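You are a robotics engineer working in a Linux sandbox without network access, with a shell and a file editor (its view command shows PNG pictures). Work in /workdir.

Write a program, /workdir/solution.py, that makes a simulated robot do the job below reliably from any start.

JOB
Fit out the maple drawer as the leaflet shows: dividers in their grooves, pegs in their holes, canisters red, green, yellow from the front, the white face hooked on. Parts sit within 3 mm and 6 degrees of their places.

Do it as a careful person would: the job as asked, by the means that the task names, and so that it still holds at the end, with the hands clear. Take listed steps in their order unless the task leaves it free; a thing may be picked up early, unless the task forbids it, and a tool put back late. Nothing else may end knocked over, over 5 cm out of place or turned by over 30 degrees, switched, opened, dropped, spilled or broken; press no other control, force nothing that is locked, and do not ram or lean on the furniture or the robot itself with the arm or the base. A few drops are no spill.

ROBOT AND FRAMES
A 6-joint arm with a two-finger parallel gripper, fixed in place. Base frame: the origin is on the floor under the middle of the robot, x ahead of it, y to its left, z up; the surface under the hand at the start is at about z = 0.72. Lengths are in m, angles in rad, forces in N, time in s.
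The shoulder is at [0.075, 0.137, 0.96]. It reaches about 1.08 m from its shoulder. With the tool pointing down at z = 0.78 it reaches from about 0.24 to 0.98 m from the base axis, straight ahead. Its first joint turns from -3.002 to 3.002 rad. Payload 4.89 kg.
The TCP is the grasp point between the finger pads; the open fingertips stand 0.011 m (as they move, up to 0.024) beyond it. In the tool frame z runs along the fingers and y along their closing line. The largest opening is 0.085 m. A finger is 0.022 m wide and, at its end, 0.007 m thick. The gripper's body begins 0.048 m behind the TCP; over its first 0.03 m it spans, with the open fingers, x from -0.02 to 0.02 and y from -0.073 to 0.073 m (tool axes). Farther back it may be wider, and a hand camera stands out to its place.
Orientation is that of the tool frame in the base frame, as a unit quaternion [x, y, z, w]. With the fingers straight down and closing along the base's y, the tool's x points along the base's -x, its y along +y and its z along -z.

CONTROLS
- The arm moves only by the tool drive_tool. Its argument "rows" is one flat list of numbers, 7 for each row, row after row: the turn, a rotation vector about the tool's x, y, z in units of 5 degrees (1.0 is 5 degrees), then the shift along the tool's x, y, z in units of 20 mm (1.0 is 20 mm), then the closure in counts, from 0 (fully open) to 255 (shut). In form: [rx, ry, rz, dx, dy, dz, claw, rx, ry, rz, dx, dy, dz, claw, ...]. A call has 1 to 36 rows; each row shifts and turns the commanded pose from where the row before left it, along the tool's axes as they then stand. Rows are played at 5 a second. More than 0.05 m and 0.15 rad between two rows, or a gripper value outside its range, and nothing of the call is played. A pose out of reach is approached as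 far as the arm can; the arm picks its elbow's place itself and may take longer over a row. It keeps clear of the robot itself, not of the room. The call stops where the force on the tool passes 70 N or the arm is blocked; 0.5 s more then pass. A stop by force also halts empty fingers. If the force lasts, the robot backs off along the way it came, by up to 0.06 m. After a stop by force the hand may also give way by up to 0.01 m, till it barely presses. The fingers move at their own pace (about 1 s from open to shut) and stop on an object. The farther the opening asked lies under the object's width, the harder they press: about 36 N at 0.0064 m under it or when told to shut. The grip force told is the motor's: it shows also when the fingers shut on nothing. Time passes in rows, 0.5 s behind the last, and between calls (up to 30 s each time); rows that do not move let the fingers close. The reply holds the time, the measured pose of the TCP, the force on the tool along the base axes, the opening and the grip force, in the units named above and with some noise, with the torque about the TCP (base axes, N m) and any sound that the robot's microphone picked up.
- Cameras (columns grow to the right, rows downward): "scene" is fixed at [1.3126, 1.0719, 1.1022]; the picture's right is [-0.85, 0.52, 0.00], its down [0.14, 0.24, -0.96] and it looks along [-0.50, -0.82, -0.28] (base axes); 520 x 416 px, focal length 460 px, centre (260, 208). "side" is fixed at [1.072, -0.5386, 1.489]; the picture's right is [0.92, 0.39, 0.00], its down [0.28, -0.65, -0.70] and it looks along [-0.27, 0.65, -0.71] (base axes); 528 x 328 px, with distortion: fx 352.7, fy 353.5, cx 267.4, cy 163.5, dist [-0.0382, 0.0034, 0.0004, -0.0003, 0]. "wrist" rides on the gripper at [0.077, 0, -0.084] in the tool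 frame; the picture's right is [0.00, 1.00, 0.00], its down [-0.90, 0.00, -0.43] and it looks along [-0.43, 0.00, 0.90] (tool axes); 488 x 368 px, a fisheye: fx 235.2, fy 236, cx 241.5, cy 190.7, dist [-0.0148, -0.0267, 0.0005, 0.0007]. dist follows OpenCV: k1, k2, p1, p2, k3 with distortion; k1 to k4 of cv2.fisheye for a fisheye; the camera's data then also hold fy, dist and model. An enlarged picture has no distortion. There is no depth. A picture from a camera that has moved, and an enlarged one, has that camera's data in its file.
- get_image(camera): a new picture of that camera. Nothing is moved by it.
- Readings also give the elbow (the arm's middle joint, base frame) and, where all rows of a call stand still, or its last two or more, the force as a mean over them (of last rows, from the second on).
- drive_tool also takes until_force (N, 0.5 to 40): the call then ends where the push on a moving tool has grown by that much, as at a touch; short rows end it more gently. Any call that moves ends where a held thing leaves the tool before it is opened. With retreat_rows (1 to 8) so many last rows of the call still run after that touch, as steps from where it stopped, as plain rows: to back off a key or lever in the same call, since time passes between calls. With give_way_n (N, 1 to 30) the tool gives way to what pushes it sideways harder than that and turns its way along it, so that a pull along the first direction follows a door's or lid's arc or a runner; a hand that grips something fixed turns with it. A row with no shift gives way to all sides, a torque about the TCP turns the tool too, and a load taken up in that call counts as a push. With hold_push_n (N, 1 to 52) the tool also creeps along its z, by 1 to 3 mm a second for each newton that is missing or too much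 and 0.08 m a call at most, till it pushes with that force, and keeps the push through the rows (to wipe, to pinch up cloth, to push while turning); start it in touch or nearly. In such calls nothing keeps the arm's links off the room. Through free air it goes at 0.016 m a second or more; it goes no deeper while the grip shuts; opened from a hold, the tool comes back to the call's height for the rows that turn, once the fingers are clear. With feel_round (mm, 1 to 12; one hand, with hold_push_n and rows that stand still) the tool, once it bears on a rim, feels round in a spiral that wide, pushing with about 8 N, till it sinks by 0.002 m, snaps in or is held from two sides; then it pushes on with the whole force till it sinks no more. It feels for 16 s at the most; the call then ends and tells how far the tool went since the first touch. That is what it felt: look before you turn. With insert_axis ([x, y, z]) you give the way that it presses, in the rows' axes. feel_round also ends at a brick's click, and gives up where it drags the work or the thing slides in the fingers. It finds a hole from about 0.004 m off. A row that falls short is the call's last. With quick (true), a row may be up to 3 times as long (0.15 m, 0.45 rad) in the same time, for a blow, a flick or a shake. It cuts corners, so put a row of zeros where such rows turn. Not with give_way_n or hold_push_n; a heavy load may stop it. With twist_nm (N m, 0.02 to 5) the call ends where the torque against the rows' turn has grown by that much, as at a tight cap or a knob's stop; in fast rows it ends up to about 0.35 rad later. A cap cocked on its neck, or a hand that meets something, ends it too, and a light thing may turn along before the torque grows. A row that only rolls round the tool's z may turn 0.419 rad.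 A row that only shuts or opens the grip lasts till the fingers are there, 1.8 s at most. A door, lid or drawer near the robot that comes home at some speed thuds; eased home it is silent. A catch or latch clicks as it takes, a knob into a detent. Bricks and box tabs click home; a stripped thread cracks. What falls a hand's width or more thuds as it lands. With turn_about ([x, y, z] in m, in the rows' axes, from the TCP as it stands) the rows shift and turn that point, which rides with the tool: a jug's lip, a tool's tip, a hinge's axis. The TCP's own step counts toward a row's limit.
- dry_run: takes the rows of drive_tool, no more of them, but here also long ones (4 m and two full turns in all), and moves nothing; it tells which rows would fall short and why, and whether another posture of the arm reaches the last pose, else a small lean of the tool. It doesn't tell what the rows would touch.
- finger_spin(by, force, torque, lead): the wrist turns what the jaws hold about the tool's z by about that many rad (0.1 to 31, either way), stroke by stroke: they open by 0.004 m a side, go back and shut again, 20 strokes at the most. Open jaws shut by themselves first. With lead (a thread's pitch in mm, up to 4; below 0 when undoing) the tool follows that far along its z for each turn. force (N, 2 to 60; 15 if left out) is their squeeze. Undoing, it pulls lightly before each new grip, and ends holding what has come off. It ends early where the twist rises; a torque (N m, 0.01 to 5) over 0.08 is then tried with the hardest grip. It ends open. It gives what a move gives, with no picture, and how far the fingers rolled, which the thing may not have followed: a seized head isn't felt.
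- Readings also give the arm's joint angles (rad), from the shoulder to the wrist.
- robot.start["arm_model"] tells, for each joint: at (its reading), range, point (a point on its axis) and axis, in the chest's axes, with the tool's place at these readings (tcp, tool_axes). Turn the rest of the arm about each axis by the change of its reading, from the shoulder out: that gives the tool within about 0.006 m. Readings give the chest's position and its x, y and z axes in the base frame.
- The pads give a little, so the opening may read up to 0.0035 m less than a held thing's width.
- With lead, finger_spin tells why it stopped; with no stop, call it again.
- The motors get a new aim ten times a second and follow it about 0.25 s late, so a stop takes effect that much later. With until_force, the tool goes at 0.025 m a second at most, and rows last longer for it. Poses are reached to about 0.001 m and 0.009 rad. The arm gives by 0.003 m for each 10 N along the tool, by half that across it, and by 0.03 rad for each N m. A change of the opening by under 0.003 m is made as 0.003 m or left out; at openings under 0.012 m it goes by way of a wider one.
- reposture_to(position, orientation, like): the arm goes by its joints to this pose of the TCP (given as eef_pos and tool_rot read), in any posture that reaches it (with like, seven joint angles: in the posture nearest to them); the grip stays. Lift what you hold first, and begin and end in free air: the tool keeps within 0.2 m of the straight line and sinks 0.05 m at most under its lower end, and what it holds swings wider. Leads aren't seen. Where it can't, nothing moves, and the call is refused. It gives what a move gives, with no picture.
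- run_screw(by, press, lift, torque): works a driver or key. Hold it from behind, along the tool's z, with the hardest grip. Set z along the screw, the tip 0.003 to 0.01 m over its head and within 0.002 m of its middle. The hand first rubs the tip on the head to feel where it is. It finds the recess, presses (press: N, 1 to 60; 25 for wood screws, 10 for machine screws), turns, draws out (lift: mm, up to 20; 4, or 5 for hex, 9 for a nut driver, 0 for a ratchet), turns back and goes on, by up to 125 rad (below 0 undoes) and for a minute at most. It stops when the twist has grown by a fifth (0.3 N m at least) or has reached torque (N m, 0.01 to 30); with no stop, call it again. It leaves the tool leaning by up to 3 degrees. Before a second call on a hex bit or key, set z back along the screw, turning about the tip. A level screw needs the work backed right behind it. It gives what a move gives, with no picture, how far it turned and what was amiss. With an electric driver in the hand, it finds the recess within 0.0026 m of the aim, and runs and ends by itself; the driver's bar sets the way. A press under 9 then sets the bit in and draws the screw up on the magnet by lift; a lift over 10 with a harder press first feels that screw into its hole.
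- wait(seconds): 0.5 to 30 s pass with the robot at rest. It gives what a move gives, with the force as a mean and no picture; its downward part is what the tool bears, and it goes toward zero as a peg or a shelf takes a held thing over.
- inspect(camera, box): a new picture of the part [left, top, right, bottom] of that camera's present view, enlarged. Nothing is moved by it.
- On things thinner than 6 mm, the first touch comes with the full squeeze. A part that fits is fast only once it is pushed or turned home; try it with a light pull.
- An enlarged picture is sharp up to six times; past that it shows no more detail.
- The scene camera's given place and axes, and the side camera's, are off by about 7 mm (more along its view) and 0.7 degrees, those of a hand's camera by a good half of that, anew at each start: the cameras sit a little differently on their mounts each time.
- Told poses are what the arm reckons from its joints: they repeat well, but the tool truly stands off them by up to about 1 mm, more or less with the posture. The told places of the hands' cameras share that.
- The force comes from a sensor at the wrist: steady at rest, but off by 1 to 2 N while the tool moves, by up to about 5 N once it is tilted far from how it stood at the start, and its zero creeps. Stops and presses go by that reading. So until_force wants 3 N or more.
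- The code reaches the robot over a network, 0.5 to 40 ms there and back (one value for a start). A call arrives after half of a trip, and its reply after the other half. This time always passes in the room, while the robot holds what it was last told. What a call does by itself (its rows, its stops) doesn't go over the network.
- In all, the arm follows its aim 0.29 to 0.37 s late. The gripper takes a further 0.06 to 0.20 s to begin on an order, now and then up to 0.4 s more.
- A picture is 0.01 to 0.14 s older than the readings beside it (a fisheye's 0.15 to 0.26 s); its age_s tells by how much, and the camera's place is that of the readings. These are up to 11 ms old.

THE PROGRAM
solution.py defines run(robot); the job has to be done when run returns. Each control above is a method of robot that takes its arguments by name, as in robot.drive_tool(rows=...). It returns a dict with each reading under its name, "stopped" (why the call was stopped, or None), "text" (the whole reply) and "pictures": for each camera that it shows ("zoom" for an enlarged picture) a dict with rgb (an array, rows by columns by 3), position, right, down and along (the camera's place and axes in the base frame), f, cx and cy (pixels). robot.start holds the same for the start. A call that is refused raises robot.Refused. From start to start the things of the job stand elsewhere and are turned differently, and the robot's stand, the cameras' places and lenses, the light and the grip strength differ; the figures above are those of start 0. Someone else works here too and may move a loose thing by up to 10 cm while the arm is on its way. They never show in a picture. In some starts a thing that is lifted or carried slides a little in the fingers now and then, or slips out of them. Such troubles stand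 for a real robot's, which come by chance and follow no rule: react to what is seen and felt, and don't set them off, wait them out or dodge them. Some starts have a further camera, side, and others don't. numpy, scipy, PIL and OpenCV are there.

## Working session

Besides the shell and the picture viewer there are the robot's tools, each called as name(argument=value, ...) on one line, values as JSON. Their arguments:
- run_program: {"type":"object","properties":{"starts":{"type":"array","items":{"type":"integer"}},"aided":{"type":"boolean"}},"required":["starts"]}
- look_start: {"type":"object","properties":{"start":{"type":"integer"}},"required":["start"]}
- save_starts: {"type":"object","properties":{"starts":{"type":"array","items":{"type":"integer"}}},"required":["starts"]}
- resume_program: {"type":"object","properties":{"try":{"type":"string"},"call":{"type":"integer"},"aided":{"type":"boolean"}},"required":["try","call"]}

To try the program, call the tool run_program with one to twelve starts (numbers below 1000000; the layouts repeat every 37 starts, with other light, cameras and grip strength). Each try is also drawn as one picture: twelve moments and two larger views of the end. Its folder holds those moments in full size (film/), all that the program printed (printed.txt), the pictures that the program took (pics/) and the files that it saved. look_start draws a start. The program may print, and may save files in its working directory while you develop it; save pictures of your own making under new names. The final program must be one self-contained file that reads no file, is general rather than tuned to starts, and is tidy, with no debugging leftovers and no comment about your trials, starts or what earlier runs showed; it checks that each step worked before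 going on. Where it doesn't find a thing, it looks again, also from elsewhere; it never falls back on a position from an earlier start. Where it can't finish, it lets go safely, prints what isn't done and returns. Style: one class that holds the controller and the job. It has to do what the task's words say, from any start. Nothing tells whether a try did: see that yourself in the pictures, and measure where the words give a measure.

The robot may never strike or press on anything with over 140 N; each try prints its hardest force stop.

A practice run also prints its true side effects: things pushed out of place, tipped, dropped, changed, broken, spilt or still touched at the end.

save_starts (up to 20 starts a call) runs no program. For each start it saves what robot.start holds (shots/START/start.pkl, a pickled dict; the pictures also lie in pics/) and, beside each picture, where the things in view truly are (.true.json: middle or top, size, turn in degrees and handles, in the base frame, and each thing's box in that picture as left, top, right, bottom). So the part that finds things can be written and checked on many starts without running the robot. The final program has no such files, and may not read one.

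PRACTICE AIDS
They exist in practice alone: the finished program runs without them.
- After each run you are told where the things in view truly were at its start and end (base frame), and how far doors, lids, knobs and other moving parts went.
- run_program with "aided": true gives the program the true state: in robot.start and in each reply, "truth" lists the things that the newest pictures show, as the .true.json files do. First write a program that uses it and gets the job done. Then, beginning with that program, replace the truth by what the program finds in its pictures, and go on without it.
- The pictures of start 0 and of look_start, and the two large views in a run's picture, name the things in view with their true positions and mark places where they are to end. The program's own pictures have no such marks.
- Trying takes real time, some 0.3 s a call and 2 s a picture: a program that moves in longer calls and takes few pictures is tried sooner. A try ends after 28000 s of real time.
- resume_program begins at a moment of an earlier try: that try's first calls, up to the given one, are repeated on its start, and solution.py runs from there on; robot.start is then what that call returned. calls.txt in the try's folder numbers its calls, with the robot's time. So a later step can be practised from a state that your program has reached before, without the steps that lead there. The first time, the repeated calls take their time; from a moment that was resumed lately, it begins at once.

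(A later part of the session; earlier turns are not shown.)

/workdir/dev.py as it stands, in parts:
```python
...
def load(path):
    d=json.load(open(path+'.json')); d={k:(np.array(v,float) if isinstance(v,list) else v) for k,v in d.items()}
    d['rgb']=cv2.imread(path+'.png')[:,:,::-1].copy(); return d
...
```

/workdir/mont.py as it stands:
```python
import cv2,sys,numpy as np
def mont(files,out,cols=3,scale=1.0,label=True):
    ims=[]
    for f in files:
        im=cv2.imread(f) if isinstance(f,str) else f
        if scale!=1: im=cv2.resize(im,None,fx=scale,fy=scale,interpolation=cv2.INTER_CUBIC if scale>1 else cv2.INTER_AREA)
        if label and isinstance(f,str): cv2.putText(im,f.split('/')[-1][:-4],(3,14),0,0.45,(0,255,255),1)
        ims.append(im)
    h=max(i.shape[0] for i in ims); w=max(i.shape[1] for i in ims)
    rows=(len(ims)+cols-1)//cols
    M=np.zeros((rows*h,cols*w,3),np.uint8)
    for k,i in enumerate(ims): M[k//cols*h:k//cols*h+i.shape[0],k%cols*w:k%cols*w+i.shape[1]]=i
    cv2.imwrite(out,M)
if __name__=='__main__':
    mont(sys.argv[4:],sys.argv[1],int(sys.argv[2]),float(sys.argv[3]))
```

```bash
cd /workdir; cat > reach.py <<'E'
import json,numpy as np
from scipy.spatial.transform import Rotation as Rot
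BASE=np.array([0.06,0,0.96]); L1,L2=0.425,0.392
def arm(R,p,flip=1):
    z=R[:,2]; W=p-0.242*z-BASE
    r=np.hypot(*W[:2]); q1=np.arctan2(W[1],W[0])-np.arcsin(0.133/r)
    e=np.array([np.cos(q1),np.sin(q1),0]); n=np.array([-e[1],e[0],0]); up=np.array([0,0,1.])
    a=np.cross(z,n); a=flip*a/np.linalg.norm(a)
    W1=W-0.1*a; s,h=W1@e,W1[2]; d=np.hypot(s,h)
    if d>L1+L2-0.001: return None
    el=np.arctan2(h,s)+np.arccos((L1**2+d*d-L2**2)/(2*L1*d))
    E=L1*(np.cos(el)*e+np.sin(el)*up); W1p=s*e+h*up
    return [(BASE+0.138*n,BASE+E+0.138*n,0.05),(BASE+E+0.15*n,BASE+E+0.0*n,0.058),(BASE+E+0.007*n,BASE+W1p+0.007*n,0.04),(BASE+W1p,BASE+W1p+0.133*n,0.045),(BASE+W1p+0.133*n,BASE+W,0.045),(BASE+W,BASE+W+0.14*z,0.045)],np.pi-np.arccos((L1**2+L2**2-d*d)/(2*L1*L2))
def leafpts(c,yaw):
    u=np.array([np.cos(yaw),np.sin(yaw),0]); f=np.array([u[1],-u[0],0])
    S,T=np.meshgrid(np.linspace(-.21,.21,43),np.linspace(0,1,14))
    return (np.array([c[0],c[1],0])+S.reshape(-1,1)*u+(-0.05+0.146*T.reshape(-1,1))*f+np.array([0,0,1])*(0.985-0.265*T.reshape(-1,1)))
def clear(links,P):
    m=9
    for a,b,r in links:
        t=np.clip((P-a)@(b-a)/((b-a)@(b-a)),0,1); m=min(m,np.linalg.norm(P-a-t[:,None]*(b-a),axis=1).min()-r)
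    return m
def tool(az,tilt):
    R0=np.array([[-1,0,0],[0,1,0],[0,0,-1.]])
    return Rot.from_euler('z',az).as_matrix()@Rot.from_euler('y',-tilt).as_matrix()@R0
if __name__=='__main__':
  for s in range(37):
    T={}
    for c in ['side','scene','wrist']:
        for t in json.load(open(f'shots/{s}/pics/000_{c}.true.json'))['things']: T[t['name']]=t
    if 'leaflet' not in T: continue
    P=leafpts(T['leaflet']['centre'],np.radians(T['leaflet']['yaw'])); Y=np.array(T['yellow canister']['centre'])
    az0=np.arctan2(Y[1],Y[0]-.06); out=[]
    for back,z in [(0,0.77),(0.02,0.78),(0.035,0.785)]:
        best=(-1,0,0)
        for daz in range(-20,40,10):
          for tilt in range(0,75,5):
            az=az0+np.radians(daz); p=np.array([Y[0]-back*np.cos(az),Y[1]-back*np.sin(az),z])
            k=arm(tool(az,np.radians(tilt)),p)
            if k: best=max(best,(round(clear(k[0],P),3),tilt,daz))
        out.append(best)
    print(s,'r %.3f'%np.hypot(Y[0]-.06,Y[1]),[(float(a),b,c) for a,b,c in out])
E
python3 reach.py
```

```text
0 r 1.061 [(-0.032, 65, 10), (-0.02, 45, 0), (0.005, 45, 10)]
1 r 1.057 [(-0.037, 70, -10), (-0.018, 45, 0), (0.01, 45, 0)]
2 r 1.004 [(0.01, 35, 10), (0.032, 30, 10), (0.045, 25, 10)]
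3 r 1.043 [(-0.033, 60, -20), (0.007, 45, 0), (0.03, 40, 10)]
4 r 1.027 [(-0.008, 45, 0), (0.027, 45, 0), (0.049, 40, 10)]
6 r 0.988 [(0.044, 40, 10), (0.072, 40, 10), (0.09, 35, 10)]
8 r 1.038 [(-0.027, 45, 0), (0.012, 45, 10), (0.036, 40, 0)]
9 r 1.061 [(-0.034, 70, 10), (-0.023, 45, 0), (0.005, 45, 0)]
10 r 1.016 [(0.003, 40, 10), (0.028, 35, 10), (0.042, 30, 10)]
11 r 1.049 [(-0.032, 60, 30), (-0.002, 45, 0), (0.023, 40, 0)]
13 r 1.031 [(-0.011, 45, 0), (0.02, 40, 10), (0.037, 35, 10)]
14 r 1.030 [(-0.012, 45, 0), (0.025, 40, 0), (0.044, 40, 10)]
16 r 1.059 [(-0.032, 55, -10), (-0.019, 45, 0), (0.009, 45, 0)]
18 r 0.919 [(0.082, 35, -10), (0.099, 35, -20), (0.111, 30, -20)]
19 r 1.044 [(-0.031, 45, 30), (0.003, 40, 10), (0.021, 40, 10)]
21 r 0.985 [(0.048, 40, 10), (0.076, 35, 0), (0.093, 35, 10)]
23 r 0.974 [(0.06, 40, 10), (0.08, 30, 20), (0.091, 25, 10)]
24 r 0.975 [(0.059, 40, 10), (0.085, 35, 10), (0.097, 30, 10)]
25 r 0.987 [(0.046, 40, 0), (0.071, 35, 0), (0.088, 35, -10)]
26 r 0.924 [(0.09, 35, -10), (0.11, 30, -10), (0.122, 30, -10)]
29 r 0.994 [(0.038, 40, 10), (0.066, 35, 10), (0.08, 30, 10)]
31 r 1.005 [(0.021, 40, 0), (0.048, 40, 0), (0.065, 40, -10)]
32 r 1.018 [(0.006, 45, 0), (0.039, 40, 10), (0.057, 35, 10)]
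33 r 0.965 [(0.058, 35, 0), (0.081, 35, -10), (0.095, 35, -10)]
34 r 1.058 [(-0.032, 70, 10), (-0.019, 45, 10), (0.004, 40, 10)]
35 r 0.919 [(0.106, 35, -10), (0.124, 30, 0), (0.133, 20, -10)]
36 r 1.055 [(-0.033, 70, -10), (-0.014, 45, 0), (0.013, 45, 0)]
```

```bash
cd /workdir; cat > lib0.py <<'E'
import numpy as np, cv2, time
from scipy.spatial.transform import Rotation as Rot
DOWN=np.array([[-1.,0,0],[0,1,0],[0,0,-1]])
def rz(a): return Rot.from_rotvec([0,0,a]).as_matrix()
def ry(a): return Rot.from_rotvec([0,a,0]).as_matrix()
def rx(a): return Rot.from_rotvec([a,0,0]).as_matrix()
def tool(az,tilt=0,roll=0):
    return rz(np.radians(az))@ry(-np.radians(tilt))@DOWN@rz(np.radians(roll))
class Arm:
    def __init__(s,robot):
        s.robot=robot; s.claw=0; s.take(robot.start); w=robot.start['pictures']['wrist']; s.lens=w
        s.mp=s.R.T@(w['position']-s.p); s.mR=s.R.T@np.column_stack([w['right'],w['down'],w['along']])
    def take(s,r):
        s.r=r; s.p=np.array(r['eef_pos']); s.R=Rot.from_quat(r['tool_rot']).as_matrix(); s.F=np.array(r.get('mean force',r['contact_force']))
        if r['stopped']: print('STOP',r['stopped'])
        return r
    def rows(s,p,R,step=0.04,turn=0.13):
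        rv=Rot.from_matrix(s.R.T@R).as_rotvec(); d=p-s.p
        n=int(max(1,np.ceil(max(np.linalg.norm(d)/step,np.linalg.norm(rv)/turn))))
        out=[];Rk=s.R
        for k in range(n):
            out+=list(rv/n/np.radians(5))+list(Rk.T@d/n/0.02)+[s.claw]; Rk=Rk@Rot.from_rotvec(rv/n).as_matrix()
        return [float(x) for x in out]
    def go(s,p,R=None,still=2,step=0.04,**k):
        rows=s.rows(np.array(p,float),s.R if R is None else R,step)+[0,0,0,0,0,0,s.claw]*still
        while rows:
            s.take(s.robot.drive_tool(rows=rows[:252],**k)); rows=rows[252:]
            if s.r['stopped']: break
        return s.r
    def grip(s,w):
        s.claw=float(np.clip((0.0853-w)/0.000335,0,255)); return s.take(s.robot.drive_tool(rows=[0,0,0,0,0,0,s.claw]))
    def cam_to(s,target,dist,R):
        s.go(np.array(target)-R@(s.mp+dist*s.mR[:,2]),R)
    def look(s,c,h):
        C=s.R@s.mR; o=s.p+s.R@s.mp; x=C.T@(np.array(c)-o)
        P=np.array([x+[a*h,b*h,0] for a,b in [(1,0),(-1,0),(0,1),(0,-1)]])
        L=s.lens; th=np.arctan2(np.hypot(P[:,0],P[:,1]),P[:,2]); td=th*(1+L['dist'][0]*th**2+L['dist'][1]*th**4)
        uv=P[:,:2]/np.hypot(P[:,0],P[:,1])[:,None]*td[:,None]*L['f']+[L['cx'],L['cy']]
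        box=[max(0,uv[:,0].min()),max(0,uv[:,1].min()),min(488,uv[:,0].max()),min(368,uv[:,1].max())]
        return s.robot.inspect(camera='wrist',box=[int(round(b)) for b in box])['pictures']['zoom']
E
cat lib0.py > solution.py; cat >> solution.py <<'E'
def run(robot):
    A=Arm(robot); A.go(A.p+[0,0,.06]); D=np.array([.815,.23,.78]); log=[]
    def shot(c,h):
        p=A.look(c,h); log.append(dict(p=A.p,R=A.R,q=A.r['joint angles'],pic={k:v for k,v in p.items()}))
    for az,tilt,roll,d in [(0,-20,0,.33),(0,0,0,.33),(0,0,80,.33),(0,0,-80,.33),(0,-10,165,.3),(0,0,-160,.3)]:
        R=tool(az,tilt,roll)
        if roll==-160: A.go(A.p,tool(0,0,0))
        A.cam_to(D,d,R); print(A.p,A.r['text'].split('\n')[-1]); shot(D,.17)
        if roll in(0,):
            for c in [(.71,.14,.79),(.71,.28,.79),(.92,.14,.79),(.92,.32,.79),(.815,.33,.74),(.815,.08,.79)]: shot(c,.06)
    A.go(A.p,tool(0,0,0))
    A.cam_to([.886,-.122,.76],.28,tool(0,0,0)); shot([.886,-.122,.76],.13)
    A.cam_to([.87,-.122,.76],.22,tool(0,10,-90)); shot([.886,-.122,.76],.13); shot([.886,-.18,.75],.07);shot([.886,-.08,.75],.07)
    A.cam_to([.697,-.13,.77],.24,tool(0,0,0)); shot([.697,-.13,.77],.09)
    A.go([.7,.3,1.0],tool(90,10,0))
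    A.cam_to([.73,.49,.78],.26,tool(90,15,0)); shot([.73,.49,.78],.19); shot([.61,.49,.78],.04); shot([.85,.48,.78],.04)
    A.cam_to([.73,.49,.78],.26,tool(0,0,0)); shot([.73,.49,.78],.19); shot([.61,.49,.78],.04); shot([.85,.48,.78],.04)
    A.go([.72,.52,.95],tool(35,10,0)); shot([.8,.62,.77],.15); shot([.906,.64,.77],.06); shot([.69,.625,.77],.06)
    import pickle; pickle.dump(log,open('log.pkl','wb'))
    A.go([.65,.2,1.06],tool(0,0,0)); A.grip(0)
    A.go([.56,.2,.96]); print(A.p,A.F)
    A.go([.44,.2,.96],step=.004,still=0,until_force=4); print(A.p,A.F,A.r['text'])
    A.go(A.p+[.05,0,.03])
E
```

```text
(no output)
```

run_program(starts=[0])

```text
start 0: the program ran to its end; ended at 71 s after 53 calls; force stops 0; side effects: none; picture: runs/006_start0/film.png
truly, at the start (base frame, m): long notched divider middle [0.879, -0.083, 0.748], turned 100.0 degrees; long plain divider middle [0.872, -0.043, 0.748], turned 100.0 degrees; long plain divider middle [0.886, -0.122, 0.748], turned 100.0 degrees; short notched divider middle [0.9, -0.201, 0.748], turned 100.0 degrees; short notched divider middle [0.893, -0.161, 0.748], turned 100.0 degrees; walnut cup peg middle [0.712, -0.188, 0.759], turned 81.0 degrees; walnut cup peg middle [0.665, -0.181, 0.759], turned 81.0 degrees; walnut cup peg middle [0.721, -0.134, 0.759], turned 81.0 degrees; walnut cup peg middle [0.673, -0.126, 0.759], turned 81.0 degrees; walnut cup peg middle [0.729, -0.08, 0.759], turned 81.0 degrees; walnut cup peg middle [0.682, -0.072, 0.759], turned 81.0 degrees; red canister middle [0.799, 0.6, 0.754], turned 86.0 degrees; green canister middle [0.691, 0.625, 0.754], turned 79.0 degrees; yellow canister middle [0.906, 0.64, 0.754], turned 80.0 degrees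; white drawer face middle [0.73, 0.5, 0.771], turned 177.0 degrees; leaflet middle [0.501, 0.19, 0.853], turned 87.0 degrees
truly, at the end (base frame, m): long notched divider middle [0.879, -0.083, 0.748], turned 100.0 degrees; long plain divider middle [0.872, -0.043, 0.748], turned 100.0 degrees; long plain divider middle [0.886, -0.122, 0.748], turned 100.0 degrees; short notched divider middle [0.9, -0.201, 0.748], turned 100.0 degrees; short notched divider middle [0.893, -0.161, 0.748], turned 100.0 degrees; walnut cup peg middle [0.712, -0.188, 0.759], turned 81.0 degrees; walnut cup peg middle [0.665, -0.181, 0.759], turned 81.0 degrees; walnut cup peg middle [0.721, -0.134, 0.759], turned 81.0 degrees; walnut cup peg middle [0.673, -0.126, 0.759], turned 81.0 degrees; walnut cup peg middle [0.729, -0.08, 0.759], turned 81.0 degrees; walnut cup peg middle [0.682, -0.072, 0.759], turned 81.0 degrees; red canister middle [0.799, 0.6, 0.754], turned 86.0 degrees; green canister middle [0.691, 0.625, 0.754], turned 79.0 degrees; yellow canister middle [0.906, 0.64, 0.754], turned 80.0 degrees; white drawer face middle [0.73, 0.5, 0.771], turned 177.0 degrees; leaflet middle [0.478, 0.191, 0.853], turned 89.0 degrees
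[0.8141 0.2248 1.0059] chest axes: [[1.0, 0.0, 0.0], [0.0, 1.0, 0.0], [0.0, 0.0, 1.0]]
[0.7482 0.2304 0.9943] chest axes: [[1.0, 0.0, 0.0], [0.0, 1.0, 0.0], [0.0, 0.0, 1.0]]
[0.8042 0.2957 0.9945] chest axes: [[1.0, 0.0, 0.0], [0.0, 1.0, 0.0], [0.0, 0.0, 1.0]]
[0.8036 0.164  0.9934] chest axes: [[1.0, 0.0, 0.0], [0.0, 1.0, 0.0], [0.0, 0.0, 1.0]]
[0.8809 0.2307 0.9608] chest axes: [[1.0, 0.0, 0.0], [0.0, 1.0, 0.0], [0.0, 0.0, 1.0]]
[0.8655 0.2117 0.9674] chest axes: [[1.0, 0.0, 0.0], [0.0, 1.0, 0.0], [0.0, 0.0, 1.0]]
[0.5603 0.1999 0.9596] [-0.01 -0.09 -0.2 ]
STOP stopped in row 26: the force on the tool changed by as much as was asked; the commanded pose now lies on the row's line, as far along as the tool got
[0.4695 0.2    0.9595] [0.  0.  0.1] time: 69.5
eef_pos: [0.4695, 0.2, 0.9595]
tool_rot: [0.001, 1.0, 0.001, 0.0]
contact_force: [0.0, 0.0, 0.1]
torque: [-0.02, 0.0, 0.0]
gripper_width: 0.0
grip_force: 28.8
joint angles: [0.155, -0.026, 0.0, 2.084, 2.058, 1.569, 0.157]
elbow: [0.048, 0.0051, 1.3849]
joints allow a turn about the tool's z of: [2.793, -3.142]
chest position: [0.0002, 0.0, 0.96]
chest axes: [[1.0, 0.0, -0.0001], [0.0, 1.0, 0.0], [0.0001, 0.0, 1.0]]
stopped in row 26: the force on the tool changed by as much as was asked; the commanded pose now lies on the row's line, as far along as the tool got
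```

```bash
cd /workdir; F=($(ls runs/006_start0/pics/*zoom.png)); echo ${#F[@]}; python3 mont.py view/a.png 4 1 ${F[@]:0:12};  python3 mont.py view/b.png 4 1 ${F[@]:12:11}; python3 mont.py view/c.png 3 1 ${F[@]:23:9}
```

```text
32
```

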